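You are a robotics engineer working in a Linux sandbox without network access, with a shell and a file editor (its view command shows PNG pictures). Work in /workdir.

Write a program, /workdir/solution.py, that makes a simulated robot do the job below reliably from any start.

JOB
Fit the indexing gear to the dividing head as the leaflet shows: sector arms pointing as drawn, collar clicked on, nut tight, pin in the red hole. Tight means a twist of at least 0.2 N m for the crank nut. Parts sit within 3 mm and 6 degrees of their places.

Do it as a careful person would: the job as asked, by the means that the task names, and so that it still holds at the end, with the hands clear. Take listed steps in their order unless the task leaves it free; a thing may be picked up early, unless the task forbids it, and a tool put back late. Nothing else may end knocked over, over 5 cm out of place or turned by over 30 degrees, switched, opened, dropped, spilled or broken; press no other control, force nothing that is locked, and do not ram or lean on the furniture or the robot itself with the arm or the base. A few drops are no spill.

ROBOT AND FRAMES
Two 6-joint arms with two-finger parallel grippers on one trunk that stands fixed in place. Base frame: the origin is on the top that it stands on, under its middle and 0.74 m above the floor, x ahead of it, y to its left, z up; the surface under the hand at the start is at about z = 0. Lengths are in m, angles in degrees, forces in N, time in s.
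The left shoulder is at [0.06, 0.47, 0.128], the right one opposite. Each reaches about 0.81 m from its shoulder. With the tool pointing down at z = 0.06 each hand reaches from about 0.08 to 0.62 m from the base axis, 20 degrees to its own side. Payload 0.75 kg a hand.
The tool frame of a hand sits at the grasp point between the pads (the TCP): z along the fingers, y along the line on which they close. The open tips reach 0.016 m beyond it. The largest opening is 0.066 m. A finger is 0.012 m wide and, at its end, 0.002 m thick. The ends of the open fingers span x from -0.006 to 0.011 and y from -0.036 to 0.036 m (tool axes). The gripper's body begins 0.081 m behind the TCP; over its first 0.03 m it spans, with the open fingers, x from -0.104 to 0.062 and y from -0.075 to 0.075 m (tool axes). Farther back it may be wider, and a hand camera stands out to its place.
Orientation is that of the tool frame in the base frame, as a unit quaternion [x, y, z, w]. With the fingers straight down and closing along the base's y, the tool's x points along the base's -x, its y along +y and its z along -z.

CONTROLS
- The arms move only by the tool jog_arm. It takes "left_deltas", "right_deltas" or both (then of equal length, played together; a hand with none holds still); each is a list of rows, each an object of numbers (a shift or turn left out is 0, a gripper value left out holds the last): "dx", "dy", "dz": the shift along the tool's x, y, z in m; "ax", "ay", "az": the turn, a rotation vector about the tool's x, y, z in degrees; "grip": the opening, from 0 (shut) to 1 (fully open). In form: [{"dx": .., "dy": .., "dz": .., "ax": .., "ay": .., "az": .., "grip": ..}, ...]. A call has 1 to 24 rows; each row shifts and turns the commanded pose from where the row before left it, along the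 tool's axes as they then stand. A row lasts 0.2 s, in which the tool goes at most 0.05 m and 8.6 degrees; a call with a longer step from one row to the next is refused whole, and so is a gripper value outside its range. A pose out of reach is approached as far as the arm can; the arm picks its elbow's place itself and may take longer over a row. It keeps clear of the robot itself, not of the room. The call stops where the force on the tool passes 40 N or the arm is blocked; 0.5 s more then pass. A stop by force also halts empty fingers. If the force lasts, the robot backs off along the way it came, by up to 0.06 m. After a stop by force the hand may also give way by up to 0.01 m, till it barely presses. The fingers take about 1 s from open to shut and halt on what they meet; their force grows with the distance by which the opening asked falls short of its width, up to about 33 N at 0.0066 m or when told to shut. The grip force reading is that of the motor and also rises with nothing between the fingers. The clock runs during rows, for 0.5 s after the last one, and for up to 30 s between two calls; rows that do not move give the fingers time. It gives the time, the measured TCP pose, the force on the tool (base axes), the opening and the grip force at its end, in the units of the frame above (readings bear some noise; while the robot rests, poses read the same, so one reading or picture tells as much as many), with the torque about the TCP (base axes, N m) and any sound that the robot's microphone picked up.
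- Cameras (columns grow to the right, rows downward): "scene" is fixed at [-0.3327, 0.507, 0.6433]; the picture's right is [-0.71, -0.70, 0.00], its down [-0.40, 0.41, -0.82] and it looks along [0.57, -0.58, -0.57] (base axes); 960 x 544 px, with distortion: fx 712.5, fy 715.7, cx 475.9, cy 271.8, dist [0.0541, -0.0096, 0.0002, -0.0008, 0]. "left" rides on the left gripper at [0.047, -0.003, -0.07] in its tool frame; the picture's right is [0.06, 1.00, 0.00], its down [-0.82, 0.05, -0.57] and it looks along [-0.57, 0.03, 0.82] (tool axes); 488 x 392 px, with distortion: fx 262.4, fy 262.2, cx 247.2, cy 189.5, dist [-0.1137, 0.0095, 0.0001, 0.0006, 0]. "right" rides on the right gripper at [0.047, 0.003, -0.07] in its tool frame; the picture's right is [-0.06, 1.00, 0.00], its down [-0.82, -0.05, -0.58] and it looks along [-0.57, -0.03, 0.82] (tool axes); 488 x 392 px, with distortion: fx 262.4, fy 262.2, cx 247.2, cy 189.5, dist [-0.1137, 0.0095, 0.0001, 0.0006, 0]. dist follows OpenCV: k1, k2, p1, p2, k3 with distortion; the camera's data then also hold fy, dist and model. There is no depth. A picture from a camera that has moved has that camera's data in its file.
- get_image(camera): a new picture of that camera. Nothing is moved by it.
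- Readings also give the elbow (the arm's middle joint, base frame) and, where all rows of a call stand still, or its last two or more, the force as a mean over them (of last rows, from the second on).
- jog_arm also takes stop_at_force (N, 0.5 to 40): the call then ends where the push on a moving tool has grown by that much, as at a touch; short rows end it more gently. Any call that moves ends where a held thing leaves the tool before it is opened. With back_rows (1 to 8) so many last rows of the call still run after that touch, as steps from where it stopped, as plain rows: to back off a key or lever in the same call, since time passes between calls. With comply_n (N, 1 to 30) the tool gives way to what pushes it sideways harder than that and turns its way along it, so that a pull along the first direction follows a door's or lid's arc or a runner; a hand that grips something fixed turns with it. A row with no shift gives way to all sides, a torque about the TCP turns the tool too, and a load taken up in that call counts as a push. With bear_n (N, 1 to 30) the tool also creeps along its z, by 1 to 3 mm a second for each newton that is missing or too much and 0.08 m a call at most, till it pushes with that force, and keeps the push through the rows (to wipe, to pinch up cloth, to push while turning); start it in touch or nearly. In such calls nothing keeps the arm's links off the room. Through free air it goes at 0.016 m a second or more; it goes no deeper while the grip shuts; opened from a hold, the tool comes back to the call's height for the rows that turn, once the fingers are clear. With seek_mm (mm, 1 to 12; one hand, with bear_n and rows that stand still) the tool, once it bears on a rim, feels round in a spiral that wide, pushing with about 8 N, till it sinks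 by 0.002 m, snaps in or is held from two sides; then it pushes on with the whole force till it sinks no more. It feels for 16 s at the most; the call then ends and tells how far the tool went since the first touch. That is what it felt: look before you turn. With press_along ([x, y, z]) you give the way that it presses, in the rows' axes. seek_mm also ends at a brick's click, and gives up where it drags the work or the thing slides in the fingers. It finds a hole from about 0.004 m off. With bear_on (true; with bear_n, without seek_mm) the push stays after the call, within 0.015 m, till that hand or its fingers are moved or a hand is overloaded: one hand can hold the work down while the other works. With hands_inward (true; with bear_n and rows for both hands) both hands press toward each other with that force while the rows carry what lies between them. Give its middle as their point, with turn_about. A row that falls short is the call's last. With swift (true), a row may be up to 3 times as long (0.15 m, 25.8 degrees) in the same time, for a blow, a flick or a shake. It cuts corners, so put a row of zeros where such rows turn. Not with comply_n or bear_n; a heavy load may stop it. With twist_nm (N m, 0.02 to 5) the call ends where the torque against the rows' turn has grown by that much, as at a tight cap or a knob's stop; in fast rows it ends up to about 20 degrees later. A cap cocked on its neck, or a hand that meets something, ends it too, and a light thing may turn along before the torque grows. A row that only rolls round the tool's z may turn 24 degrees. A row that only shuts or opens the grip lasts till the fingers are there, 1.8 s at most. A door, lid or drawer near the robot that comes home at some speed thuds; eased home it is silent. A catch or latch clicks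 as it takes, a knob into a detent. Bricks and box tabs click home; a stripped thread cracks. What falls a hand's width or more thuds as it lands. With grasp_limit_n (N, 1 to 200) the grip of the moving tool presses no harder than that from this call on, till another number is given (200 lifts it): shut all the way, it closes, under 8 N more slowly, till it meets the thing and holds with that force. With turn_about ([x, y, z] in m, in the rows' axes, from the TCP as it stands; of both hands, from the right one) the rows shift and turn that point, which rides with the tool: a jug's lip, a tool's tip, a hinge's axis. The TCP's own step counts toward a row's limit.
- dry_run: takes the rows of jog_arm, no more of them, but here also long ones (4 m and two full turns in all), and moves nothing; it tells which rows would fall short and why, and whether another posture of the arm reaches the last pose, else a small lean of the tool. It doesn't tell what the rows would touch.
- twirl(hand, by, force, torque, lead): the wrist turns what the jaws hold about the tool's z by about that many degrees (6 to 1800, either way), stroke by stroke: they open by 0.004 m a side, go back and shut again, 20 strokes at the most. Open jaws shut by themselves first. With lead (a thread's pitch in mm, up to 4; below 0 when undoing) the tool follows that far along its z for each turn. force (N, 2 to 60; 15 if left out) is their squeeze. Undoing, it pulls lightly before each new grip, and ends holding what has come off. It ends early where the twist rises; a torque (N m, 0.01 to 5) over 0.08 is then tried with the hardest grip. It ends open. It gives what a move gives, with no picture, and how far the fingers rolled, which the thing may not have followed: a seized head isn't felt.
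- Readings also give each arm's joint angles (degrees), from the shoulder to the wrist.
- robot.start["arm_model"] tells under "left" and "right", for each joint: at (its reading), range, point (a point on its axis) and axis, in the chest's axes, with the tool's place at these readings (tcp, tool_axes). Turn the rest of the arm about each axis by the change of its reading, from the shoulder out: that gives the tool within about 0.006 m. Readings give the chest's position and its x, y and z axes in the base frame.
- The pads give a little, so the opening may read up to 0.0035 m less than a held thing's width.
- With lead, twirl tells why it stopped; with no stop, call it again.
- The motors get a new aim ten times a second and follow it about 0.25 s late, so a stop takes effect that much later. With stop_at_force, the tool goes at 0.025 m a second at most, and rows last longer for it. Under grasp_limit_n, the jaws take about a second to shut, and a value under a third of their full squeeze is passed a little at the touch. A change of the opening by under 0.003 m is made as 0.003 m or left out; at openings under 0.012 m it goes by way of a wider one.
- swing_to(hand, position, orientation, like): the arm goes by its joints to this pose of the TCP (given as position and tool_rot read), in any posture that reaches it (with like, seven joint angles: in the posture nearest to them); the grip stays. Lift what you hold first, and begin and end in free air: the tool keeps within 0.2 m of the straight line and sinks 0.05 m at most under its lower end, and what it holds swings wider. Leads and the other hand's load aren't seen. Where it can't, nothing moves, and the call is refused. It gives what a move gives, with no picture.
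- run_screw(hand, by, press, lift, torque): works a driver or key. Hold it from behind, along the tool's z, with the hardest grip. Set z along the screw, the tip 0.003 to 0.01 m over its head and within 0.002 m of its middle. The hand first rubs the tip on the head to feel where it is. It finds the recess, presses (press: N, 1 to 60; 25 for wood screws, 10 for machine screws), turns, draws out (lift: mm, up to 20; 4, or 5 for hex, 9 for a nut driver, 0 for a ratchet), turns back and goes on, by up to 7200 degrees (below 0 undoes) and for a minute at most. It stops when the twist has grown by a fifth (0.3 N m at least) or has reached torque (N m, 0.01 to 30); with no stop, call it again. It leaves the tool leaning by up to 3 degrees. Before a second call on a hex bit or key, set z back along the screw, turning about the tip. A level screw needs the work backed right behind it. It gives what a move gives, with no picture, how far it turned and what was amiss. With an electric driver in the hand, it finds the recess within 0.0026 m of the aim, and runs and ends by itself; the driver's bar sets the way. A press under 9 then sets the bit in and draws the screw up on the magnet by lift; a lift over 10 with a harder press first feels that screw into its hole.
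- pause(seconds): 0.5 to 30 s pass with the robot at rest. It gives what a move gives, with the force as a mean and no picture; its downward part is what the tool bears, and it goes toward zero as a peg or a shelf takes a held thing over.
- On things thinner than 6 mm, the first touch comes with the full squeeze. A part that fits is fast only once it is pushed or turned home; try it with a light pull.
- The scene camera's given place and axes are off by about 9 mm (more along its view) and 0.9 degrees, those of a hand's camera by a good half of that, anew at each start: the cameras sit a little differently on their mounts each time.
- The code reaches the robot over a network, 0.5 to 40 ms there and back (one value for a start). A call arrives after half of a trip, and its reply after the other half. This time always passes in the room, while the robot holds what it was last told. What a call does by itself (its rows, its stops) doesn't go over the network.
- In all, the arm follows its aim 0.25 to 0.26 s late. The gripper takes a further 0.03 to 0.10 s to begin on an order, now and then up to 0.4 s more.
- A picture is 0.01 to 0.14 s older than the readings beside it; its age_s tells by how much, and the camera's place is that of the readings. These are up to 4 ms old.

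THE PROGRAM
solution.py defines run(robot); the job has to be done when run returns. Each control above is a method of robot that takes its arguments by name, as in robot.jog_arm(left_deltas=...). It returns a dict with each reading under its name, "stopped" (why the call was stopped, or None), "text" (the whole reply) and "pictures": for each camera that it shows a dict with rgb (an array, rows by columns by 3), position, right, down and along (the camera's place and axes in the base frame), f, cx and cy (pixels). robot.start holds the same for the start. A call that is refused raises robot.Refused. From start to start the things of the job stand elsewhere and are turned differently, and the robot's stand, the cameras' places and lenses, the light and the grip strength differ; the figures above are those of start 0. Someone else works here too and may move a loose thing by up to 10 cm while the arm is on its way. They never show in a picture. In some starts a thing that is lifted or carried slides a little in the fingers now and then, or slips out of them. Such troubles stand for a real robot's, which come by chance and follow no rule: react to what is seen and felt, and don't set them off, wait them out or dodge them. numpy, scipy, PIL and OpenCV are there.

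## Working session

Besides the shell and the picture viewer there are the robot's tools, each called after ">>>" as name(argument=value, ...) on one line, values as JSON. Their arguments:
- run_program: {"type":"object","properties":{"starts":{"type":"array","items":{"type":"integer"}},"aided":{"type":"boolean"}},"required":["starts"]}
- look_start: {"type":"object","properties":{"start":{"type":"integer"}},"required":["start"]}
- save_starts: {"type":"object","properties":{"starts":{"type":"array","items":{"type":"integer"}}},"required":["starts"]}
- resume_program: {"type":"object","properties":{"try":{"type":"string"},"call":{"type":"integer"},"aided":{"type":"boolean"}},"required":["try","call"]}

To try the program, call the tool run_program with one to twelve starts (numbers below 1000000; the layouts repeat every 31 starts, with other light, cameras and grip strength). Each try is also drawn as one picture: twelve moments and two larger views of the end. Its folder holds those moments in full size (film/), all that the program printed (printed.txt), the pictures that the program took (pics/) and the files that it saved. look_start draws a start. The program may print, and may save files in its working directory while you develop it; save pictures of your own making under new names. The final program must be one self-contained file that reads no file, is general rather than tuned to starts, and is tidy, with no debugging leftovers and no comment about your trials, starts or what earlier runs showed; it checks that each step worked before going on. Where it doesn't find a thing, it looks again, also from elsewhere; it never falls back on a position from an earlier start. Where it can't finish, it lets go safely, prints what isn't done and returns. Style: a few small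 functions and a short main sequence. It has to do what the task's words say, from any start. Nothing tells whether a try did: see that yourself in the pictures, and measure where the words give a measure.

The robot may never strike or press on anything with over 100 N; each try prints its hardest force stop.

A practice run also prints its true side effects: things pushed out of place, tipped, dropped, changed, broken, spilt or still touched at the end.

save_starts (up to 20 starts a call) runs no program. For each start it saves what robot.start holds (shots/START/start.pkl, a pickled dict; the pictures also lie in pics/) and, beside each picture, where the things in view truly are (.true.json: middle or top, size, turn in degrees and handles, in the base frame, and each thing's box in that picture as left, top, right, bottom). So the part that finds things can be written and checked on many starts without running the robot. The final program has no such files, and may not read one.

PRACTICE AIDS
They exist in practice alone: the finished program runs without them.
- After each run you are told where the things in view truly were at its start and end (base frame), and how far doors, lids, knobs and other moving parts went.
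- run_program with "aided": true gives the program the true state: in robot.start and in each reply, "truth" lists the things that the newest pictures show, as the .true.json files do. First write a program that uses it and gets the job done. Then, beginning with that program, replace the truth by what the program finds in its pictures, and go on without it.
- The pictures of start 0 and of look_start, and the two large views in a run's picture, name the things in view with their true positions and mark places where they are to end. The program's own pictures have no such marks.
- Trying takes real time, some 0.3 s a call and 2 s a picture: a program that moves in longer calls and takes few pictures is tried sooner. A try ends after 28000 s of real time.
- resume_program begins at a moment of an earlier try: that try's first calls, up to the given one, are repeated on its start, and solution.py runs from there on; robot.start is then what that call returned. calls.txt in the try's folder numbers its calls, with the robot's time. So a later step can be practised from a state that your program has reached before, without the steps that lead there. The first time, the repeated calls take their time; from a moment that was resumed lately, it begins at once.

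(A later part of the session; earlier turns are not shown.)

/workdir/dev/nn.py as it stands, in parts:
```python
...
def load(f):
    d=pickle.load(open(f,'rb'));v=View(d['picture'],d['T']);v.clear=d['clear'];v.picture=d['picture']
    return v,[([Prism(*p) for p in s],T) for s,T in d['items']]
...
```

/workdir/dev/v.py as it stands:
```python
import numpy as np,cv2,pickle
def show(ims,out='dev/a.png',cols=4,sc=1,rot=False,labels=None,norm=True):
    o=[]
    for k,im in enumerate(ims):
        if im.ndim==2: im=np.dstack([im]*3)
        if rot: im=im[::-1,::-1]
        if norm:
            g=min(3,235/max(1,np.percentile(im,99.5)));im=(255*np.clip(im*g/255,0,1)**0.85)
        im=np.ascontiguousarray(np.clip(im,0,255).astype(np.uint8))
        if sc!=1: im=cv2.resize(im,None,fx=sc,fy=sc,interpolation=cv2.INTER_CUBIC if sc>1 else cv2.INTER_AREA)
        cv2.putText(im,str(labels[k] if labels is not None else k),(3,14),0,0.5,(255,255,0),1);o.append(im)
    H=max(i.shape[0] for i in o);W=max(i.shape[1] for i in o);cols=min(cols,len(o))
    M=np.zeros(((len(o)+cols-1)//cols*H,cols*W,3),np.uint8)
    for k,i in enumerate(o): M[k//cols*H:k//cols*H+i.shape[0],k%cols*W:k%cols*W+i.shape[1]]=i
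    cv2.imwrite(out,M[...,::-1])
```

```bash
cd /workdir && cat src/30_view.py src/35_find.py src/40_model.py
```

```text
# ---------------------------------------------------------------- pictures

class View:
    """A picture with its camera's pose; clear marks the pixels that no finger covers."""

    def __init__(self, picture, T):
        self.rgb, self.T = picture["rgb"], T
        self.K = np.array([[picture["f"], 0, picture["cx"]], [0, picture["fy"], picture["cy"]], [0, 0, 1]])
        self.dist = np.array(picture["dist"], float)
        self.clear = np.ones(self.rgb.shape[:2], np.uint8)
        grey = self.rgb[..., 1]
        self.white = np.median(self.rgb[grey >= np.percentile(grey, 70)], 0) + 1
        mix = np.float32([[0.33, 0.34, 0.33], [1.5, -1.5, 0], [0.6, 0.6, -1.2]])
        self.tones = cv2.GaussianBlur(np.sqrt(np.float32(self.rgb) + 8) @ mix.T, (0, 0), 0.7)

    def pixels(self, points):
        p = carry(inverse(self.T), points)
        x, y = np.moveaxis(np.clip(p[..., :2] / np.maximum(p[..., 2:], 1e-3), -1.4, 1.4), -1, 0)
        k1, k2, p1, p2, _ = self.dist
        r = x * x + y * y
        k = 1 + k1 * r + k2 * r * r + 2 * p1 * y + 2 * p2 * x
        return np.stack([x * k + p2 * r, y * k + p1 * r], -1) * self.K.diagonal()[:2] + self.K[:2, 2]

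    def rays(self, pixels):
        flat = cv2.undistortPointsIter(np.float64(pixels)[:, None], self.K, self.dist, None, None, (1, 20, 0))
        return np.c_[flat[:, 0], np.ones(len(flat))]

    def shows(self, points):
        return sample(self.clear, self.pixels(points)[None])[0] > 0


def sample(image, pixels):
    return cv2.remap(image, np.float32(pixels), None, cv2.INTER_LINEAR)


def nearest_edges(view, T, rows, reach):
    """Across each contour point, the likeliest edge: its pixel, its normal, how far off and how strong it is."""
    at = view.pixels(carry(T, rows[:, :3]))
    way = view.pixels(carry(T, rows[:, :3] + 0.1 * rows[:, 3:])) - at
    way /= length(way)[:, None] + 1e-9
    normal = way[:, ::-1] * (1, -1)
    offsets = np.arange(-reach - 1, reach + 1.1, 0.5)
    line = at[:, None] + normal[:, None] * offsets[:, None]
    tones = sum(sample(view.tones, line + k * way[:, None]) for k in (-1, 0, 1)) / 3
    slope = length(tones[:, 2:] - tones[:, :-2])
    before, here, after = slope[:, :-2], slope[:, 1:-1], slope[:, 2:]
    peaks = here * (here >= before) * (here > after)
    best = np.arange(len(at)), (np.sqrt(peaks) * np.exp(-0.7 * (offsets[2:-2] / reach) ** 2)).argmax(1)
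    bend = np.maximum(2 * here - before - after, 1e-6)
    off = offsets[2:-2][best[1]] + np.clip(0.25 * (after - before) / bend, -0.25, 0.25)[best]
    return at + normal * off[:, None], normal, off, peaks[best]


def visible_contour(view, shape, T, screens):
    rows = contour(shape, carry(inverse(T), view.T[:3, 3]))
    shown = view.shows(carry(T, rows[:, :3]))
    for screen, S in screens:
        shown &= ~hidden(screen, carry(inverse(S) @ T, rows[:, :3]), carry(inverse(S), view.T[:3, 3]), 0.7)
    return rows[shown]


def fit(views, shape, guess, spread, reaches=(6, 4, 3, 2, 2), screens=()):
    """Lays a shape's contour on the edges in the views; gives its pose and the share of contour that matches.

    spread is how far each of the six nudges may be expected to go; screens are (shape, pose) in front of it.
    """
    nudge, share = np.zeros(6), 0.0
    seen = [(view, rows) for view in views if len(rows := visible_contour(view, shape, guess, screens)) > 15]
    for reach in reaches if seen else ():
        T = nudged(guess, *nudge)
        slopes, offs, strengths = [], [], []
        for view, rows in seen:
            edge, normal, off, strength = nearest_edges(view, T, rows, reach)
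            moved = [view.pixels(carry(nudged(guess, *(nudge + step)), rows[:, :3])) for step in np.eye(6) * 0.01]
            slopes.append((((moved - edge) * normal).sum(-1) + off).T / 0.01)
            offs.append(off)
            strengths.append(strength)
        J, off, strength = np.vstack(slopes), np.concatenate(offs), np.concatenate(strengths)
        prior, step = 1 / np.square(spread), np.zeros(6)
        for scale in (reach, reach / 2, reach / 4, reach / 4):
            weight = np.minimum(strength / 0.5, 1) ** 2 / (1 + ((off - J @ step) / scale) ** 2)
            step = np.linalg.solve(J.T * weight @ J + np.diag(prior), J.T * weight @ off - prior * nudge)
        nudge += step
        share = np.mean((np.abs(off - J @ step) < 1) & (strength > 0.22))
    return nudged(guess, *nudge), share


# ---------------------------------------------------------------- finding things

BENCH = (-130, 510, -480, 480)
HUES = {"grey": (-0.03, -0.08), "gold": (0.06, 0.33), "brown": (0.25, 0.26), "red": (0.55, -0.05),
        "green": (-0.19, 0.27)}


def top_view(view, area, z):
    """For a 1 mm grid over the area at height z: the pixel of each point, and how well the view shows it."""
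    y, x = np.meshgrid(np.arange(area[2], area[3]), np.arange(area[0], area[1]))
    grid = np.dstack([x, y, np.full(x.shape, z)])
    pixels, distance = view.pixels(grid), length(grid - view.T[:3, 3])
    steep = (view.T[2, 3] - z) / distance
    return pixels, np.float32(sample(view.clear, pixels) * (steep > 0.5) * (200 * steep / distance) ** 2)


def edge_map(views, area, z):
    """The edges at height z on which the views agree, with their direction as a doubled angle."""
    total, weights = 0, 0.02
    for view in views:
        pixels, weight = top_view(view, area, z)
        tones = cv2.GaussianBlur(sample(view.tones, pixels), (0, 0), 0.7)
        slope = np.gradient(tones, axis=0) + 1j * np.gradient(tones, axis=1)
        total = total + weight * (slope ** 2).sum(2) / ((np.abs(slope) ** 2).sum(2) + 0.12)
        weights = weights + weight
    return total / weights


def best_matches(edges, area, rows, turns, count=4):
    """The poses on the bench, turned by one of turns, at which a contour lies best on the edge map."""
    spectrum, best, best_turn = np.fft.fft2(edges), np.zeros(edges.shape), np.zeros(edges.shape)
    for turn in turns:
        points, ways = carry(pose(rz=turn), rows[:, :3]), carry(pose(rz=turn), rows[:, 3:])
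        pattern = np.zeros_like(edges)
        pattern[tuple(np.int32(np.round(points[:, :2])).T)] = -(ways[:, 0] + 1j * ways[:, 1]) ** 2
        score = np.fft.ifft2(spectrum * np.fft.fft2(pattern).conj()).real / np.abs(pattern).sum()
        best_turn[score > best] = turn
        best = np.maximum(best, score)
    for _ in range(count):
        i, j = np.unravel_index(best.argmax(), best.shape)
        yield pose(area[0] + i, area[2] + j, rz=best_turn[i, j]), best[i, j]
        best[max(i - 12, 0):i + 13, max(j - 12, 0):j + 13] = 0


def find_leaflet(views):
    """The pose of the leaflet's face, from the line on which it stands."""
    area = (230, *BENCH[1:])
    foot = np.array([(0, y, 0, 0, 1, 0) for y in range(-210, 210)])
    return next(best_matches(edge_map(views, area, 0), area, foot, np.arange(-20, 20, 0.25)))[0] @ pose(ry=-54)


def tints(views, points):
    """The colour at each point as two numbers, against the bench's colour; nan where no view shows it."""
    found = [np.full((len(points), 2), np.nan)]
    for view in views:
        root = np.sqrt((sample(view.rgb, view.pixels(points)[None])[0] + 3.0) / view.white)
        tint = -np.diff(root) / root.mean(1, keepdims=True)
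        found.append(np.where(view.shows(points)[:, None], tint, np.nan))
    return np.ma.median(np.ma.masked_invalid(found), 0).filled(np.nan)


def has_hue(views, part, T):
    tint = tints(views, carry(T, part.spots))
    tint = tint[~np.isnan(tint[:, 0])]
    return len(tint) > 0 and min(HUES, key=lambda hue: length(np.median(tint, 0) - HUES[hue])) == part.hue


def nearest_views(views, point, count=4):
    showing = [view for view in views if view.shows(point[None])[0]]
    return sorted(showing, key=lambda view: length(view.T[:3, 3] - point) ** 2 / view.T[2, 3])[:count]


def turned_to_red(views, T):
    """The plate's pose, turned so that its x points to the red hole."""
    turns = np.arange(0, 360, 1.5)
    redness = np.nan_to_num(tints(views, np.array([carry(T @ pose(rz=a), (40, 0, 4.8)) for a in turns]))[:, 0])
    return T @ pose(rz=turns[sum(np.roll(redness, k) for k in range(-3, 4)).argmax()])


def search(views, part, area=BENCH):
    """The pose of a part that rests somewhere in the area, or None."""
    found = []
    for rest in part.rests:
        shape = part.shape[:2] if part is PLATE else part.shape[1:2] if part is HEAD else part.shape
        rows = contour(shape, carry(inverse(rest), (0, 0, 1e4)))
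        rows = np.c_[carry(rest, rows[:, :3]), rows[:, 3:] @ rest[:3, :3].T]
        turns = [0] if part in (HEAD, PLATE, COLLAR, NUT) else range(0, 360, 4)
        for T, score in best_matches(edge_map(views, area, rest[2, 3] + part.face), area, rows, turns):
            near = nearest_views(views, carry(T @ rest, (0, 0, part.face)))
            guesses = [T @ pose(rz=a) for a in range(0, 360, 15)] if part is HEAD else [T @ rest]
            for guess in guesses:
                if has_hue(near, part, guess):
                    guess = turned_to_red(near, guess) if part is PLATE else guess
                    found.append((*fit(near, part.shape, guess, (3, 3, 0.3, 0.1, 0.1, 4), (4, 3, 2)), score))
        if DEBUG > 1: print("  search", part.name, [(np.round([*T[:3, 3], heading(T)]).tolist(), round(float(s), 2), round(float(c), 2)) for T, s, c in sorted(found, key=lambda f: -f[1] - f[2])[:3]])
        T, share, score = max(found, key=lambda f: f[1] + f[2], default=(None, 0, 0))
        if share > 0.55 and score > 0.2:
            return T
    return None


# ---------------------------------------------------------------- the arms' true geometry

SHOULDER, UPPER_ARM, FOREARM, HAND, OPEN = np.array([60, 470, 128]), (59.5, 0, 300), 300, 199.7, 66
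TIP = np.array([3.5, 0, 15.7])
FINGER = np.array([(16.2, 19.7, -24), (8.36, 1.53, 16), (8.36, 0.07, 16), (-1.32, -0.08, 15.3), (-16, 4.1, -24.7)])


class Fingers:
    """The contour that the hand's camera sees of its fingers at an opening, from the middle of their tips."""
    hole = rim_only = True

    def __init__(self, width):
        self.lines = [(FINGER + (0, width / 2, 0)) * (1, side, 1) - TIP for side in (-1, 1)]

    def edges(self, eye):
        return np.array([np.r_[a + (b - a) * t, (b - a) / length(b - a)] for line in self.lines
                         for a, b, end in ((line[1], line[0], 0.5), (line[2], line[3], 0.9), (line[3], line[4], 0.5))
                         for t in np.linspace(0.1, end, 14)])

    def uncovered(self, view):
        """Marks the pixels that the fingers leave clear; the view's pose is given from the tips' middle."""
        clear = np.ones_like(view.clear)
        for line in self.lines:
            corners = view.pixels(line)
            corners[[0, -1]] += 4 * (corners[[0, -1]] - corners[[1, -2]])
            cv2.fillPoly(clear, [np.int32(corners)], 0)
        return cv2.erode(clear, np.ones((9, 9)), borderValue=0)


class Linkage:
    """An arm's kinematics, with the errors of its joint readings and of its camera's mount."""

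    def __init__(self, shoulder, mount):
        self.shoulder, self.mount = shoulder, mount
        self.errors = np.zeros(15)

    def forward(self, q):
        return (pose(*self.shoulder, rz=q[0]) @ pose(ry=q[1]) @ pose(*UPPER_ARM, ry=q[2]) @ pose(z=FOREARM, rz=q[3])
                @ pose(ry=q[4]) @ pose(z=HAND, rz=q[5]))

    def backward(self, T):
        wrist, upper = carry(T, (0, 0, -HAND)) - self.shoulder, length(UPPER_ARM)
        bend = np.arccos(np.clip((wrist @ wrist - upper ** 2 - FOREARM ** 2) / (2 * upper * FOREARM), -1, 1))
        kink = np.arctan2(UPPER_ARM[0], UPPER_ARM[2])
        lift = np.arctan2(length(wrist[:2]), wrist[2]) - np.angle(upper + FOREARM * np.exp(1j * bend))
        q = np.degrees([np.arctan2(wrist[1], wrist[0]), lift - kink, bend + kink])
        R = (pose(rz=q[0]) @ pose(ry=q[1] + q[2]))[:3, :3].T @ T[:3, :3]
        return np.r_[q, np.degrees(np.arctan2([R[1, 2], length(R[:2, 2]), R[2, 1]], [R[0, 2], R[2, 2], -R[2, 0]]))]

    def elbow(self, q):
        return carry(pose(*self.shoulder, rz=q[0]) @ pose(ry=q[1]), (0, 0, UPPER_ARM[2]))

    def joint_error(self, q):
        return self.errors[:6] + np.r_[self.errors[6:9] * (q[:3] - (-0.15 * self.shoulder[1], 0, 95)) / 57, 0, 0, 0]

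    def tips(self, q):
        """The true pose of the fingertips' middle at these joint readings."""
        return self.forward(q + self.joint_error(q)) @ pose(*TIP)

    def readings(self, T):
        q = self.backward(T @ pose(*-TIP))
        return q - self.joint_error(q)

    def camera(self, q):
        return self.tips(q) @ pose(*self.errors[9:]) @ self.mount

    def play(self, q):
        reach = length((self.forward(q)[:3, 3] - self.shoulder)[:2])
        return np.array([0.1, 0.35 + reach / 750, 0.42, 0.17, 0.2, 0.15])

    def line(self, start, end, pace, swing=8):
        """Tool poses along a straight line between two postures, which turn as the joints do."""
        A, B = self.forward(start), self.forward(end)
        count = int(length(gap(A, B)[:3]) / pace) + 2
        while True:
            way = np.array([self.forward(q) for q in np.linspace(start, end, count)])
            way[:, :3, 3] = np.linspace(A[:3, 3], B[:3, 3], count)
            if (way[1:, :3, :3] * way[:-1, :3, :3]).sum((1, 2)).min() > 1 + 2 * np.cos(np.radians(swing)):
                return way
            count += count // 4 + 1


class HandView(View):
    """A picture from a hand's camera, placed by its arm's joint readings."""

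    def __init__(self, picture, linkage, q, width):
        super().__init__(picture, linkage.mount)
        self.picture, self.linkage, self.q = picture, linkage, q
        self.clear = Fingers(width).uncovered(self)
        self.T = linkage.camera(q)


def bare_bench(view):
    """The bench from above: for each point its pixel, its brightness and whether it is seen to be bare."""
    pixels, weight = top_view(view, BENCH, 0)
    colour = cv2.GaussianBlur(np.float32(sample(view.rgb, pixels) / view.white), (0, 0), 1)
    grey = colour.mean(2) + 0.02
    bare = (weight > 0) & (grey > 0.5) & (np.ptp(colour, axis=2) < 0.3 * grey)
    return pixels, grey, cv2.erode(np.float32(bare), np.ones((7, 7)))


def bare_spots(views):
    """Places on the bench that are bare for some way round."""
    free = cv2.erode(sum(bare_bench(view)[2] for view in views), np.ones((95, 95)), borderValue=0)
    return np.argwhere(free[::30, ::30]) * 30 + BENCH[::2]


def bench_marks(view):
    """Features of the bench's mottle: their places on the bench, their rays and their descriptors."""
    pixels, grey, bare = bare_bench(view)
    mottle = np.log(grey) - cv2.GaussianBlur(np.log(grey) * bare, (0, 0), 5) / (cv2.GaussianBlur(bare, (0, 0), 5) + 1e-6)
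    marks, descriptors = cv2.SIFT_create(2000, contrastThreshold=0.02).detectAndCompute(
        np.uint8(np.clip(128 + 1500 * mottle * bare, 0, 255)), np.uint8(cv2.erode(bare, np.ones((7, 7)))))
    if len(marks) < 10:
        return None
    places = np.array([mark.pt for mark in marks])
    return places, view.rays(sample(np.float32(pixels), places[None])[0]), descriptors


def shared_marks(views):
    """Rows of two views' numbers and their two rays to the same spot on the bench."""
    marks, rows = [(i, found) for i, view in enumerate(views) if (found := bench_marks(view))], []
    for (i, first), (j, second) in combinations(marks, 2):
        pairs = np.array([(m.queryIdx, m.trainIdx) for m, rival in cv2.BFMatcher().knnMatch(first[2], second[2], 2)
                          if m.distance < 0.8 * rival.distance
                          and length(first[0][m.queryIdx] - second[0][m.trainIdx]) < 70])
        if len(pairs) >= 15:
            agree = cv2.findHomography(first[0][pairs[:, 0]], second[0][pairs[:, 1]], cv2.RANSAC, 1.5)[1].ravel() > 0
            rows += [np.r_[i, j, first[1][a], second[1][b]] for a, b in pairs[agree] if agree.sum() >= 12]
    return np.array(rows)


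def calibrate(views):
    """Finds the arms' errors for which all views agree on a level bench, and corrects the views' poses."""
    linkages, rows = list(dict.fromkeys(view.linkage for view in views)), shared_marks(views)
    if len(rows) < 200:
        raise Trouble("too little of the bench was seen to calibrate the arms")
    expected = np.tile([1.5, 0.7, 0.8, 4, 2, 3, 0.1, 0.5, 0.5, 0.5, 0.3, 0.5, 0.3, 0.5, 0.1], len(linkages))

    def misfit(errors, scale):
        for linkage, own in zip(linkages, np.split(errors * expected, len(linkages))):
            linkage.errors = own
        T = np.array([view.linkage.camera(view.q) for view in views])[np.int32(rows[:, :2])]
        rays = np.einsum("nkij,nkj->nki", T[..., :3, :3], rows[:, 2:].reshape(-1, 2, 3))
        spots = T[..., :2, 3] - rays[..., :2] * (T[..., 2, 3] / rays[..., 2])[..., None]
        off = (spots[:, 0] - spots[:, 1]) * 400 / T[..., 2, 3].sum(1, keepdims=True)
        return np.r_[0.5 * (off / np.hypot(1, length(off) / scale)[:, None]).ravel(), errors]

    errors = np.zeros(len(expected))
    for scale in (20, 4, 1):
        errors = least_squares(misfit, errors, args=(scale,), method="lm", ftol=1e-4).x
    if DEBUG: print("calibrate", len(rows), np.median(np.abs(misfit(errors, 100))) * 2, np.round(errors * expected, 2).tolist())
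    misfit(errors, 1)
    for view in views:
        view.T = view.linkage.camera(view.q)


def find_mount(mount, pictures):
    """The camera's true pose from the fingertips, out of pictures that show the open fingers."""
    views, fingers = [View(picture, mount) for picture in pictures], Fingers(OPEN)
    shifts, rows = np.mgrid[-18:19, -14:15, -24:25].reshape(3, -1).T, fingers.edges(None)[::3]
    outward = np.sign(rows[:, 1:2] * (np.abs(rows[:, 4:5]) - 0.25)) * (0, 0.7, 0)
    light = sum(view.tones[..., 0] for view in views)
    beside, on = (sample(light, views[0].pixels(points + shifts[:, None]).reshape(37 * 29, -1, 2))
                  for points in (rows[:, :3] + outward, rows[:, :3] - outward))
    guess = pose(*shifts[(beside - on).reshape(len(shifts), -1).sum(1).argmax()])
    T, share = fit(views, [fingers], guess, (3, 3, 3, 0.15, 0.1, 0.5), (4, 3, 2, 2))
    if DEBUG: print("mount", np.round(gap(pose(), T), 2), round(share, 2))
    return inverse(T) @ mount
```

```bash
cd /workdir && cat src/60_bench.py src/70_take.py
```

```text
# ---------------------------------------------------------------- the bench and what lies on it

SURVEY = [(290, 330, 160, 40, 10), (110, 200, 100, 60, -12), (60, 150, 150, 10, 10), (220, 130, 180, 30, 5),
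          (110, 30, 150, 0, 10), (250, 20, 160, -10, -5), (210, 150, 150, -90, 10), (160, 230, 70, -60, 10),
          (270, 320, 170, -100, 10), (220, 70, 160, -170, 10), (90, 200, 135, -200, 5), (300, 300, 150, -180, -5)]
PARKING = (300, 420, 170)
HOVER = 38


def around(T, radius):
    x, y = np.int32(T[:2, 3])
    return x - radius, x + radius, y - radius, y + radius


class Bench:
    """The two arms, and what they know of the things between them."""

    def __init__(self, robot):
        self.arms = [Arm(robot, "left"), Arm(robot, "right")]
        self.fixtures, self.places, self.spots = list(ROBOT_BODY), {}, []
        self.head, self.stack, self.busy = None, list(HEAD.shape), self.arms[0]

    def survey(self):
        """Pictures of the whole bench from both hands."""
        views = []
        for arm, other in (self.arms, self.arms[::-1]):
            self.park(other)
            for x, y, z, turn, tilt in SURVEY:
                arm.step(down(x, y * arm.sign, z, turn * arm.sign, tilt))
                views.append(arm.look())
        return views

    def get_bearings(self):
        views = self.survey()
        if DEBUG: keep_survey(views)
        for linkage in (arm.linkage for arm in self.arms):
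            linkage.mount = find_mount(linkage.mount, [view.picture for view in views if view.linkage is linkage])
        views = [HandView(view.picture, view.linkage, view.q, OPEN) for view in views]
        calibrate(views)
        self.head = search(views, HEAD)
        if self.head is None:
            raise Trouble("the dividing head was not found")
        self.fixtures += [(HEAD_BULK, self.head), (LEAFLET, find_leaflet(views))]
        self.spots = bare_spots(views)
        self.places = {part: T for part in PARTS if (T := search(views, part)) is not None}

    def room(self, arm, T, width, besides=None):
        obstacles = self.fixtures + [(part.shape, P) for part, P in self.places.items() if part is not besides]
        obstacles += [] if self.head is None else [(self.stack, self.head)]
        return clearance(arm, arm.linkage.readings(T), width, obstacles)

    def park(self, arm):
        goal = down(*PARKING * np.array([1, arm.sign, 1]))
        if length(gap(arm.tips, goal)) > 30:
            self.go(arm, goal)

    def go(self, arm, goal, heights=(50, 80, 109, 135, 170)):
        """Moves up, across and down, as low as keeps the arm clear."""
        def vias(T, z):
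            inward = (0, -arm.sign) * np.maximum(np.abs(T[1, 3]) - 200, 0).repeat(2)
            return [nudged(T, *share * inward, max(z - T[2, 3], 0)) for share in (0, 1)]

        def room_along(route):
            q = [arm.linkage.readings(T) for T in route]
            way = np.vstack([arm.linkage.line(a, b, 15) for a, b in zip(q, q[1:])])
            return min(self.room(arm, arm.linkage.tips(arm.linkage.backward(T)), arm.width) for T in way)

        enough = min(15, self.room(arm, arm.tips, arm.width), self.room(arm, goal, arm.width)) - 2
        routes = ([arm.tips, A, B, goal] for z in heights for A, B in product(vias(arm.tips, z), vias(goal, z)))
        route = next((route for route in routes if room_along(route) > enough), None)
        if route is None:
            raise Trouble(f"the {arm.side} arm has no clear way")
        for T in route[1:]:
            if length(gap(arm.tips, T)) > 3:
                arm.step(T, 20 if arm.part else 40)

    def reach(self, arm, goal, **options):
        self.park(self.arms[arm is self.arms[0]])
        self.busy = arm
        self.go(arm, goal, **options)

    def ease(self, arm, T, width, besides=None):
        """How well an arm gets at a pose: the room that it has, less for stretch, twist and lean."""
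        stretch = length((T[:3, 3] - arm.linkage.shoulder)[:2]) / 100 + abs(arm.linkage.readings(T)[5]) / 150
        return np.minimum(self.room(arm, T, width, besides), (3, 6, 12)).sum() - stretch - (180 - lean(T)) / 4

    def easiest(self, arm, poses, width):
        return max(poses, key=lambda T: self.ease(arm, T, width))


# ---------------------------------------------------------------- taking a part

TURNS = range(0, 360, 15)
SEATS = {PLATE: pose(z=56.5), GOLD: pose(z=61.5, rz=-45), BLACK: pose(z=65, rz=-135), COLLAR: pose(z=70),
         CRANK: pose(z=78), NUT: pose(z=86), PIN: pose(40, 0, 98)}
WIDTHS = {PLATE: 35.5, GOLD: 38, BLACK: 38, COLLAR: 34, CRANK: 25.5, NUT: 25.5, PIN: 15}
RESTS = {PLATE: [Prism(43, -24, 0)], **dict.fromkeys((GOLD, BLACK), [Prism(box(-22, 58, -17, 17, 1), -16, 0)])}
# The plate is wider than the jaws open: one finger goes into its bore and one onto its rim.
# The lying pin is taken aslant from behind, so that the hand can stand it upright and still see its tip.
GRASPS = {PLATE: [pose(rz=a) @ down(0, y, 0.3) for a in TURNS for y in (-28.85, 28.85)],
          **dict.fromkeys((GOLD, BLACK), [down(0, 0, -0.5, a) for a in (0, 180)]),
          COLLAR: [down(0, 0, 2.5, a) for a in TURNS],
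          CRANK: [down(2, 0, 2, a) for a in (0, 180)],
          NUT: [down(0, 0, 4, a) for a in TURNS],
          PIN: [pose(ry=-90) @ down(0, 0, 0, 180, -28) @ pose(z=4.5)]}
LEANS = [pose(z=-3, ry=tilt) @ pose(z=3) for tilt in (0, -10, 10, -20, 20, -30, 30)]
MAKESHIFTS = {**{part: [grasp @ T for grasp in GRASPS[part] for T in LEANS] for part in PARTS},
              PIN: [pose(ry=-90) @ down(0, y, -4.5, a) @ pose(rx=aside) @ T for a in (0, 180, -15, 15, 165, 195)
                    for y, aside in product((0, -3, 3), (0, -10, 10)) for T in LEANS]}


def opening(part):
    return WIDTHS[part] + 12


def choose_grasp(bench, part):
    """The arm and the grasp that do best both where the part lies and over its seat."""
    def worth(arm, grasp):
        over_seat = 0 if part.is_round else bench.ease(arm, nudged(bench.head @ SEATS[part] @ grasp, z=45), OPEN)
        return bench.ease(arm, bench.places[part] @ grasp, opening(part), part) + over_seat

    for grasps, enough in ((GRASPS[part], 7), (MAKESHIFTS[part], -3)):
        arm, grasp = max(product(bench.arms, grasps), key=lambda choice: worth(*choice))
        if bench.room(arm, bench.places[part] @ grasp, opening(part), part) > enough:
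            return arm, grasp
    raise Trouble(f"no hand has room to take the {part.name}")


def lay_down(bench, arm):
    """Lays the held part on a bare spot of the bench, so that it can easily be taken again."""
    def worth(place):
        return sum(bench.ease(arm, place @ grasp, OPEN) for grasp in (inverse(held), GRASPS[part][0]))

    part, held = arm.part, arm.held
    spots = sorted(bench.spots, key=lambda spot: length(spot - arm.tips[:2, 3]))[:25]
    place = max((pose(*spot, rz=a) @ part.rests[-1] for spot in spots for a in TURNS[::2]), key=worth)
    if DEBUG: print("  lay down", sh(place))
    bench.go(arm, nudged(place @ inverse(held), z=25))
    arm.descend(place @ inverse(held), (10, 4, -1))
    let_go(arm, 12)
    bench.places[part] = place
    arm.rise(30)


def let_go(arm, by):
    arm.grip(WIDTHS[arm.part] + by)
    arm.part = None


def look_around(bench, arm, part):
    """Looks for a part that is not at its place any more: first nearby, then all over the bench."""
    arm.grip(OPEN)
    views, place = [], arm.last_touch
    for turn in (0, 90, 180, -90):
        spots = [pose(*place[:2, 3], z, rz=turn + a) @ down(x) for x in (-50, 0, 50) for z in (130, 170) for a in (-20, 20)]
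        spot = bench.easiest(arm, spots, OPEN)
        if bench.room(arm, spot, OPEN) > 8:
            bench.reach(arm, spot)
            views.append(arm.look())
    found = search(views, part, around(place, 170)) if views else None
    found = search(bench.survey(), part) if found is None else found
    if found is None:
        raise Trouble(f"the {part.name} was not found")
    bench.places[part] = found


def close_in(bench, arm, part, grasp):
    """Brings the open fingers round a part under the camera's eye; false if it isn't there."""
    bench.reach(arm, nudged(bench.places[part] @ grasp, z=HOVER))
    arm.grip(opening(part))
    for height in (24, 16, 12):
        view = arm.look()
        T, share = fit([view], part.shape, bench.places[part], (3, 3, 0.2, 0.5, 0.5, 3))
        if DEBUG: print("  close", note(part.name, view, [(part.shape, T)]), gap(bench.places[part], T), round(share, 2))
        if share < 0.5:
            return False
        bench.places[part] = T
        arm.descend(T @ grasp, [height])
    arm.descend(T @ grasp, (5, 0))
    arm.settle(T @ grasp, 1.2, 3)
    return True


def weigh_up(arm, view):
    """Measures how the held part sits in the fingers; tells whether it is still there."""
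    spread = (2, 2, 0.3, 0.5, 0.7, 3)
    T, share = max((fit([view], arm.part.shape, arm.tips @ pose(ry=slip) @ arm.held, spread, (8, 6, 4, 3, 2, 2))
                    for slip in (0,)), key=lambda found: found[1])
    if DEBUG: print("  held", gap(arm.held, inverse(arm.tips) @ T), round(share, 2), round(arm.width, 1))
    arm.held = inverse(arm.tips) @ T
    return share > 0.5 and abs(arm.width - WIDTHS[arm.part]) < 4


def take(bench, part):
    """Picks a part up; gives the arm that holds it."""
    for _ in range(5):
        if part not in bench.places:
            look_around(bench, bench.busy, part)
        arm, grasp = choose_grasp(bench, part)
        if DEBUG: print("take", part.name, arm.side, arm.linkage.readings(bench.places[part] @ grasp), round(180 - lean(bench.places[part] @ grasp)), round(bench.room(arm, bench.places[part] @ grasp, opening(part), part), 1))
        if close_in(bench, arm, part, grasp):
            arm.grip(0)
            place = bench.places.pop(part)
            arm.part, arm.held = part, inverse(arm.tips) @ place
            arm.rise(25)
            view = arm.look()
            there = weigh_up(arm, view)
            if DEBUG: note("held", view, [(part.shape, arm.tips @ arm.held)]); print("  grasp", gap(grasp, inverse(arm.held)))
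            if there:
                bench.fixtures += [(RESTS[part], place)] if part in RESTS else []
                return arm
            raise Trouble("not held")
        arm.last_touch = bench.places.pop(part)
    raise Trouble(f"the {part.name} could not be taken")
```

```bash
cd /workdir && cat src/75_fit.py dev/m1.py dev/prelude.py dev/build.sh dev/res.sh dev/m2.py dev/n.sh dev/ed.py
```

```text
# ---------------------------------------------------------------- working at the spindle

STUD_TOP = 95


def check_head(bench, view, screen):
    """Corrects the head's pose; only the plate's holes tell its height and lean better than the arm does."""
    spread = (2, 2, 1, 0.3, 0.3, 1) if len(bench.stack) > len(HEAD.shape) else (2, 2, 0.04, 0.02, 0.02, 0.2)
    T, share = fit([view], bench.stack, bench.head, spread, screens=[screen])
    if DEBUG: print("  head", gap(bench.head, T), round(share, 2))
    if share > 0.5:
        bench.head = T


def sight(bench, arm):
    """Measures the held part and the dividing head in one picture."""
    view = arm.look()
    if not weigh_up(arm, view):
        raise Trouble(f"the {arm.part.name} slipped from the fingers")
    held = (arm.part.shape, arm.tips @ arm.held)
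    check_head(bench, view, held)
    if DEBUG: print("  sight", note("sight", view, [(bench.stack, bench.head), held], carry(bench.head, (0, 0, 75))))


def bring_over(bench, arm):
    """Carries the held part to just over the spindle; gives the fingertips' pose that seats it."""
    turns = TURNS if arm.part.is_round else [0]
    seat = max((SEATS[arm.part] @ pose(rz=a) for a in turns),
               key=lambda seat: bench.ease(arm, nudged(bench.head @ seat @ inverse(arm.held), z=45), arm.width + 8))
    height = 29 if arm.part is PIN else STUD_TOP - seat[2, 3]
    aside = pose(-12, 1.6 * arm.held[1, 3])
    if DEBUG: print("  over", arm.linkage.readings(bench.head @ seat @ inverse(arm.held)), round(bench.room(arm, bench.head @ seat @ inverse(arm.held), arm.width + 8)))
    bench.go(arm, nudged(bench.head @ seat @ inverse(arm.held) @ aside, z=height + 14))
    sight(bench, arm)
    goal = bench.head @ seat @ inverse(arm.held)
    arm.descend(goal, (height + 9, height + 5))
    arm.settle(nudged(goal, z=height + 3), 0.8, 5)
    return goal


def inspect(bench, arm, part):
    """The pose of a part on the spindle, from its seat; None if it is not on."""
    height = max(STUD_TOP, SEATS[part][2, 3] + 18) + 14
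    arm.rise(max(height - arm.tips[2, 3], 0))
    arm.grip(OPEN)
    bench.go(arm, bench.easiest(arm, [bench.head @ down(*SEATS[part][:2, 3] / 2, height, a) @ pose(-12) for a in TURNS], OPEN))
    view, seat = arm.look(), SEATS[part]
    if part is not PLATE:
        check_head(bench, view, (part.shape, bench.head @ seat))
    screens, spread = [(bench.stack, bench.head)], (0.7, 0.7, 3, 4, 4, 4)
    guesses = [bench.head @ seat @ pose(z=z) for z in np.arange(0, max(STUD_TOP + 1 - seat[2, 3], 15), 3.5)]
    if part is PLATE:
        guesses = [turned_to_red([view], fit([view], part.shape[:1], T, spread, (10, 6, 4, 2))[0]) for T in guesses]
    elif not part.is_round:
        guesses = [T @ pose(rz=a) for T in guesses[:5] for a in range(0, 360, 10)]
    T, share = max((fit([view], part.shape, T, spread, screens=screens) for T in guesses), key=lambda found: found[1])
    off = inverse(bench.head @ seat) @ T
    if DEBUG: print("  inspect", note("inspect", view, [(part.shape, T), screens[0]]), sh(off), round(share, 2), true(bench, part))
    return off if share > 0.5 else None


def add_to_stack(bench, part, off):
    if part is PLATE:
        bench.head = bench.head @ SEATS[part] @ off @ inverse(SEATS[part] @ pose(rz=heading(off)))
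    bench.stack += [prism.moved(SEATS[part] @ pose(rz=heading(off))) for prism in part.shape]


def put_on_plate(bench, arm):
    arm.descend(bring_over(bench, arm), (35, 28.5))
    let_go(arm, 3.5)


def settle_plate(bench, arm, part, off):
    """Turns the plate, with both fingertips pressed on its face, till its hole has passed over the dowel."""
    by = -np.clip(heading(off) + np.copysign(10, heading(off)), -60, 60)
    face = (SEATS[part] @ off)[2, 3] + part.face
    start = bench.easiest(arm, [bench.head @ down(0, 0, face - 4, a - by / 2) for a in (0, 180)], OPEN)
    bench.go(arm, nudged(start, z=48))
    arm.descend(start, (16, 9, 0))
    arm.push(start, nudged(start, rz=by))


def put_on_sector(bench, arm):
    arm.descend(bring_over(bench, arm), (22, 14, 9, 4, 0))
    if DEBUG: peek(bench, arm)
    let_go(arm, 4)


def settle_sector(bench, arm, part, off):
    raise NotImplementedError


def put_on_collar(bench, arm):
    arm.descend(bring_over(bench, arm), (20, 14, 11, 6, 1))
    let_go(arm, 6)
    if DEBUG: mark(bench, "collar_on", done=3)


def touch_face(bench, arm, part, off, width, turns):
    """Sets both fingertips on a part's face, either side of the spindle."""
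    top = (SEATS[part] @ off)[2, 3] + part.face
    goal = bench.easiest(arm, [bench.head @ down(0, 0, top, a) for a in turns], width)
    bench.go(arm, nudged(goal, z=STUD_TOP + 14 - top))
    arm.grip(width)
    arm.descend(goal, (12, 7, 3, -1))


def settle_collar(bench, arm, part, off):
    touch_face(bench, arm, part, off, 25, TURNS)
    for force in (12, 19, 24, 28, 30):
        arm.press(force)
        if "snap" in arm.text:
            break


def settle_crank(bench, arm, part, off):
    touch_face(bench, arm, part, off, 16, (0, 180))
    arm.press(6)
    if DEBUG: arm.look(); print(true(bench, part))


def put_on_crank(bench, arm):
    goal = bring_over(bench, arm)
    arm.descend(goal, (16, 11, 6, 2, 0))
    if DEBUG: peek(bench, arm)
    let_go(arm, 6)


def put_on_nut(bench, arm):
    goal = bring_over(bench, arm)
    if DEBUG: peek(bench, arm)
    arm.descend(goal, (10, 8, 6.5))
    if DEBUG: peek(bench, arm)
    let_go(arm, 9)


def settle_nut(bench, arm, part, off):
    """Runs the nut down in strokes of the wrist and tightens it."""
    def tell(l):
        t=[x for x in arm.text.split("\n") if "ft_torque" in x and arm.side in x];arm.look();print(l, sh(inverse(bench.head) @ arm.tips @ pose(-TIP[0]))[:3], round(arm.q[5],1), round(arm.aim[5],1), round(arm.width,1), t[0].split()[-1], true(bench, NUT)[0][1:])
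    for k in range(12):
        arm.grip(36)
        arm.roll(-130)
        goal = bench.head @ down(0, 0, 89, heading(inverse(bench.head) @ arm.tips) + 180) @ pose(TIP[0])
        arm.descend(goal, (16, 8) if k == 0 else ())
        arm.settle(goal, 0.9, 4)
        arm.grip(0)
        free = arm.roll(130, 4, twist_nm=0.12); tell("on")
        if not free: break
    mark(bench, "nut_down")
    for k in range(5):
        arm.roll(arm.aim[5] + 1.5); tell("tight")
    arm.grip(36)


def put_on_pin(bench, arm):
    if length(gap(inverse(arm.held), GRASPS[PIN][0])[3:]) > 12:
        raise Trouble("the index pin has to be taken anew")
    if DEBUG: mark(bench, "pin_held")
    goal = bring_over(bench, arm)
    if DEBUG: peek(bench, arm)
    arm.descend(goal, (27, 22, 17, 12, 8))
    if DEBUG: peek(bench, arm)
    let_go(arm, 10)
    arm.step(arm.tips @ pose(z=-20), 8)


STEPS = {PLATE: (put_on_plate, settle_plate), GOLD: (put_on_sector, settle_sector), BLACK: (put_on_sector, settle_sector),
         COLLAR: (put_on_collar, settle_collar), CRANK: (put_on_crank, settle_crank), NUT: (put_on_nut, settle_nut),
         PIN: (put_on_pin, settle_sector)}


def is_seated(off):
    return off is not None and length(off[:2, 3]) < 3 and abs(off[2, 3]) < 2 and lean(off) < 4 and abs(heading(off)) < 3


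def fit_part(bench, part):
    """Puts a part on and works it home, looking at it after every move."""
    put_on, settle = STEPS[part]
    off = None
    for _ in range(10):
        try:
            if off is None:
                put_on(bench, take(bench, part))
            else:
                settle(bench, bench.busy, part, off)
        except Trouble as trouble:
            print(trouble)
            if bench.busy.part and bench.busy.width > WIDTHS[part] - 6:
                lay_down(bench, bench.busy)
                continue
            bench.busy.part = None
        off = inspect(bench, bench.busy, part)
        if is_seated(off):
            return add_to_stack(bench, part, off)
    raise Trouble(f"the {part.name} is not in its place")


def run(robot):
    if 'STATE' in globals(): b,more=restore(Spy(robot))
    else: b=Bench(Spy(robot));b.get_bearings();mark(b,'surveyed');more={}
    for k,p in enumerate(STEPS):
        if k>=more.get('done',0): fit_part(b,p);mark(b,str(k+1),done=k+1)
np.set_printoptions(linewidth=200,suppress=True,precision=1)
def extra(reply):
    return ' | '.join(l for l in reply['text'].split('\n') if not l.startswith(('left_','right_','chest','time_s','left joints','right joints','stops so far')))
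import pickle
def keep_survey(views): pickle.dump([('left' if v.linkage.shoulder[1]>0 else 'right',v.picture,v.q,v.linkage.mount) for v in views],open('survey.pkl','wb'))
NOTES=[]
def note(label,v,items,c=None,half=110):
    sc=240/half;u=v.pixels(items[0][1][:3,3] if c is None else np.array(c,float));x0,y0=int(u[0]-half),int(u[1]-half)
    im=cv2.warpAffine(v.rgb,np.array([[sc,0,-x0*sc],[0,sc,-y0*sc]],float),(480,480),flags=cv2.INTER_CUBIC)
    im=(255*np.clip(im/max(np.percentile(im,99.7),1),0,1)**0.7).astype(np.uint8)
    for k,(shape,T) in enumerate(items):
        for p in v.pixels(carry(T,visible_contour(v,shape,T,items[:k]+items[k+1:])[:,:3])): cv2.circle(im,tuple(np.int32(np.round((p-(x0,y0))*sc)).tolist()),1,((0,255,255),(255,0,255),(0,255,0))[k],-1)
    im=np.ascontiguousarray(im[::-1,::-1,::-1]);cv2.putText(im,f'{len(NOTES)} {label}',(3,16),0,0.55,(0,255,255),1)
    cv2.imwrite('n%03d.jpg'%len(NOTES),im);NOTES.append(label)
    pickle.dump(dict(label=label,picture=v.picture,T=v.T,clear=v.clear,items=[([(p.circles,p.foot,p.top,p.hole,p.rim_only) for p in s],T) for s,T in items]),open('n%03d.pkl'%(len(NOTES)-1),'wb'))
    return len(NOTES)-1
class Spy:
    def __init__(s,r): s.r=r;s.start=r.start;s.Refused=r.Refused;s.n=0;s.truth=None
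    def __getattr__(s,k):
        def f(**kw):
            o=getattr(s.r,k)(**kw);s.n+=1
            if o.get('truth'): s.truth=o['truth']
            if k!='get_image' and extra(o): print('   [%d %s]'%(s.n,k),extra(o)[:400])
            return o
        return f
def sh(T): return np.round(gap(pose(),T),1).tolist()
def true(b,part):
    t=b.arms[0].robot.truth
    if isinstance(t,dict):t=t.get('things',t)
    return [(x['centre'],x['yaw'],x['tilt'],x['foot_top_z']) for x in t or [] if x['name']==part.name]
def mark(b,label,**more):
    st=dict(arms=[(a.given_mount,a.linkage.mount,a.linkage.errors,a.aim,a.sag,a.part and a.part.name,a.held) for a in b.arms],head=b.head,places={p.name:T for p,T in b.places.items()},
      stack=[(p.circles,p.foot,p.top,p.hole,p.rim_only) for p in b.stack],fixtures=[([(p.circles,p.foot,p.top,p.hole,p.rim_only) for p in s],T) for s,T in b.fixtures],n=b.arms[0].robot.n,more=more,busy=b.arms.index(b.busy),spots=b.spots)
    pickle.dump(st,open(f'state_{label}.pkl','wb'));print('MARK',label,st['n'])
def restore(robot):
    st=pickle.loads(STATE);robot.n=st['n']
    robot.start=dict(robot.pause(seconds=0.5));robot.start['pictures']={h:dict(position=[0,0,0],right=[1,0,0],down=[0,1,0],along=[0,0,1]) for h in('left','right')}
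    b=Bench(robot)
    for a,s in zip(b.arms,st['arms']): a.given_mount,a.linkage.mount,a.linkage.errors,a.aim,a.sag,n,a.held=s;a.part={p.name:p for p in PARTS}.get(n)
    b.head=st['head'];b.places={p:st['places'][p.name] for p in PARTS if p.name in st['places']};b.stack=[Prism(*p) for p in st['stack']];b.fixtures=[([Prism(*p) for p in s],T) for s,T in st['fixtures']]
    b.busy=b.arms[st.get('busy',0)]
    b.spots=st.get('spots',np.array([(x,y) for x in(170,230) for y in(-150,130)]))
    return b,st['more']
def arm_low(a,h): return a.part is not None
def peek(b,a,label='peek'):
    v=a.look();weigh_up(a,v);print('  peek',note(label,v,[(a.part.shape,a.tips@a.held),(b.stack,b.head)]),sh(inverse(b.head@SEATS[a.part])@a.tips@a.held),true(b,a.part))
cd /workdir; cat src/[0-8]*.py dev/prelude.py > dev/core.py
if [ -n "$1" ]; then cat dev/core.py "$@" > solution.py; fi
# usage: sh dev/res.sh 014_start0 label main...
cd /workdir; r=$1; l=$2; shift; shift
python3 -c "
import pickle
d=open('runs/$r/state_$l.pkl','rb').read();print('STATE=',d)
import sys;print('call',pickle.loads(d)['n'],file=sys.stderr)" > /tmp/state.py
sh dev/build.sh /tmp/state.py "$@"
def run(robot):
    b=Bench(robot);a=b.arms[0];b.park(b.arms[1]);a.step(down(200,200,120,-60));rng=np.random.default_rng(0);out=[]
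    while len(out)<700:
        r,az=rng.uniform(60,190),rng.uniform(-10,110);T=pose(*carry(pose(rz=az),(r,0,rng.uniform(3,150))),*rng.normal(0,12,2))@down(turn=rng.uniform(0,360))
        q=a.linkage.readings(T);c=clearance(a,q,30,[([Prism(1,0,150)],pose())])
        if not 10<c<85 or abs(q[5])>150 or clearance(a,q,30,[])<c+.1: continue
        V=nudged(T,*carry(pose(rz=min(az,60)),(110,0,0)));P=[a.linkage.forward(a.aim),V@pose(*-TIP),T@pose(*-TIP)]
        t=robot.dry_run(left_deltas=[row(P[0],P[1]),row(P[1],P[2])])['text'];out.append((T,t))
    pickle.dump(out,open('dry.pkl','wb'))
    print(out[0][1],[o[1] for o in out if 'body' in o[1]][0])
# usage: sh dev/n.sh RUN cols scale numbers...
cd /workdir; r=$1; c=$2; s=$3; shift; shift; shift
python3 - $r $c $s "$@" <<'P'
import sys,cv2,numpy as np,glob
r,c,s=sys.argv[1],int(sys.argv[2]),float(sys.argv[3])
fs=['runs/%s/n%03d.jpg'%(r,int(k)) for k in sys.argv[4:]] or sorted(glob.glob(f'runs/{r}/n*.jpg'))
ims=[cv2.resize(cv2.imread(f),None,fx=s,fy=s,interpolation=cv2.INTER_AREA) for f in fs];c=min(c,len(ims))
ims+=[ims[0]*0]*(-len(ims)%c)
cv2.imwrite('dev/a.png',np.vstack([np.hstack(ims[k:k+c]) for k in range(0,len(ims),c)]))
P
def sub(f,a,b,n=1):
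    import glob
    f=glob.glob(f'/workdir/src/{f}*')[0] if not f.endswith('.py') else '/workdir/'+f
    s=open(f).read();assert s.count(a)==n,(f,a,s.count(a));open(f,'w').write(s.replace(a,b))
```

```bash
cd /workdir && cat > /tmp/k.py <<'E'
from core import *
import re
d=pickle.load(open('runs/028_start0/dry.pkl','rb'))
from collections import Counter
print(Counter(re.sub(r'[\d.]+','#',t)[:120] for T,t in d).most_common(8))
print([t for T,t in d if 'body' in t][:3])
E
./py /tmp/k.py; ls runs | tail -30; ls runs/027_start0 | head -50; cat dev/post.py | head -40
```

```text
[('every row is in reach', 591), ("left hand would fall short: row # (row #: the arm would meet the robot's body; short by # m and # degrees; no clear post", 95), ('left hand would fall short: row #, # (row #: joint # at its end (# is at the shoulder); short by # m and # degrees; anot', 11), ('left hand would fall short: row # (row #: joint # at its end (# is at the shoulder); short by # m and # degrees; another', 2), ('left hand would fall short: row #, # (row #: joint # at its end (# is at the shoulder); short by # m and # degrees; no c', 1)]
["left hand would fall short: row 2 (row 2: the arm would meet the robot's body; short by 0.028 m and 0.0 degrees; no clear posture reaches the last pose from here)", "left hand would fall short: row 2 (row 2: the arm would meet the robot's body; short by 0.03 m and 0.0 degrees; no clear posture reaches the last pose from here)", "left hand would fall short: row 2 (row 2: the arm would meet the robot's body; short by 0.024 m and 0.0 degrees; no clear posture reaches the last pose from here; it does with the tool turned by [-15.0, -2.0, 2.0] degrees about the base axes)"]
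011_start0
012_start0
012_start1
012_start13
012_start17
012_start18
012_start2
012_start21
012_start24
012_start28
012_start3
012_start5
012_start9
013_start28
014_start0
015_start0
016_start0
017_start0
018_start0
019_start0
020_start0
021_start0
022_start0
023_start0
024_start0
025_start0
026_start0
027_start0
028_start0
tmp
calls.txt
film
film.png
n000.jpg
n000.pkl
n001.jpg
n001.pkl
n002.jpg
n002.pkl
n003.jpg
n003.pkl
n004.jpg
n004.pkl
n005.jpg
n005.pkl
n006.jpg
n006.pkl
n007.jpg
n007.pkl
n008.jpg
n008.pkl
n009.jpg
n009.pkl
n010.jpg
n010.pkl
n011.jpg
n011.pkl
n012.jpg
n012.pkl
n013.jpg
n013.pkl
n014.jpg
n014.pkl
n015.jpg
n015.pkl
n016.jpg
n016.pkl
n017.jpg
n017.pkl
n018.jpg
n018.pkl
n019.jpg
n019.pkl
n020.jpg
n020.pkl
n021.jpg
n021.pkl
n022.jpg
n022.pkl
n023.jpg
import pickle,numpy as np
from core import *
from v import show
ims=[]
for s in (0,2,3,5,9,21):
    st=pickle.load(open(f'shots/{s}/start.pkl','rb'));c=st['pictures']['scene']
    v=View(c,camera_pose(c));im=np.uint8(255*(v.rgb/255)**0.6)
    for z,r in((0,46),(50,46),(80,30),(110,30),(150,20),(200,20),(300,20),(400,20)):
        cv2.polylines(im,[np.int32(v.pixels(np.array(ring_spots(r,z))))],True,(0,255,255),1)
    ims.append(im)
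show(ims,cols=2,norm=False)
```

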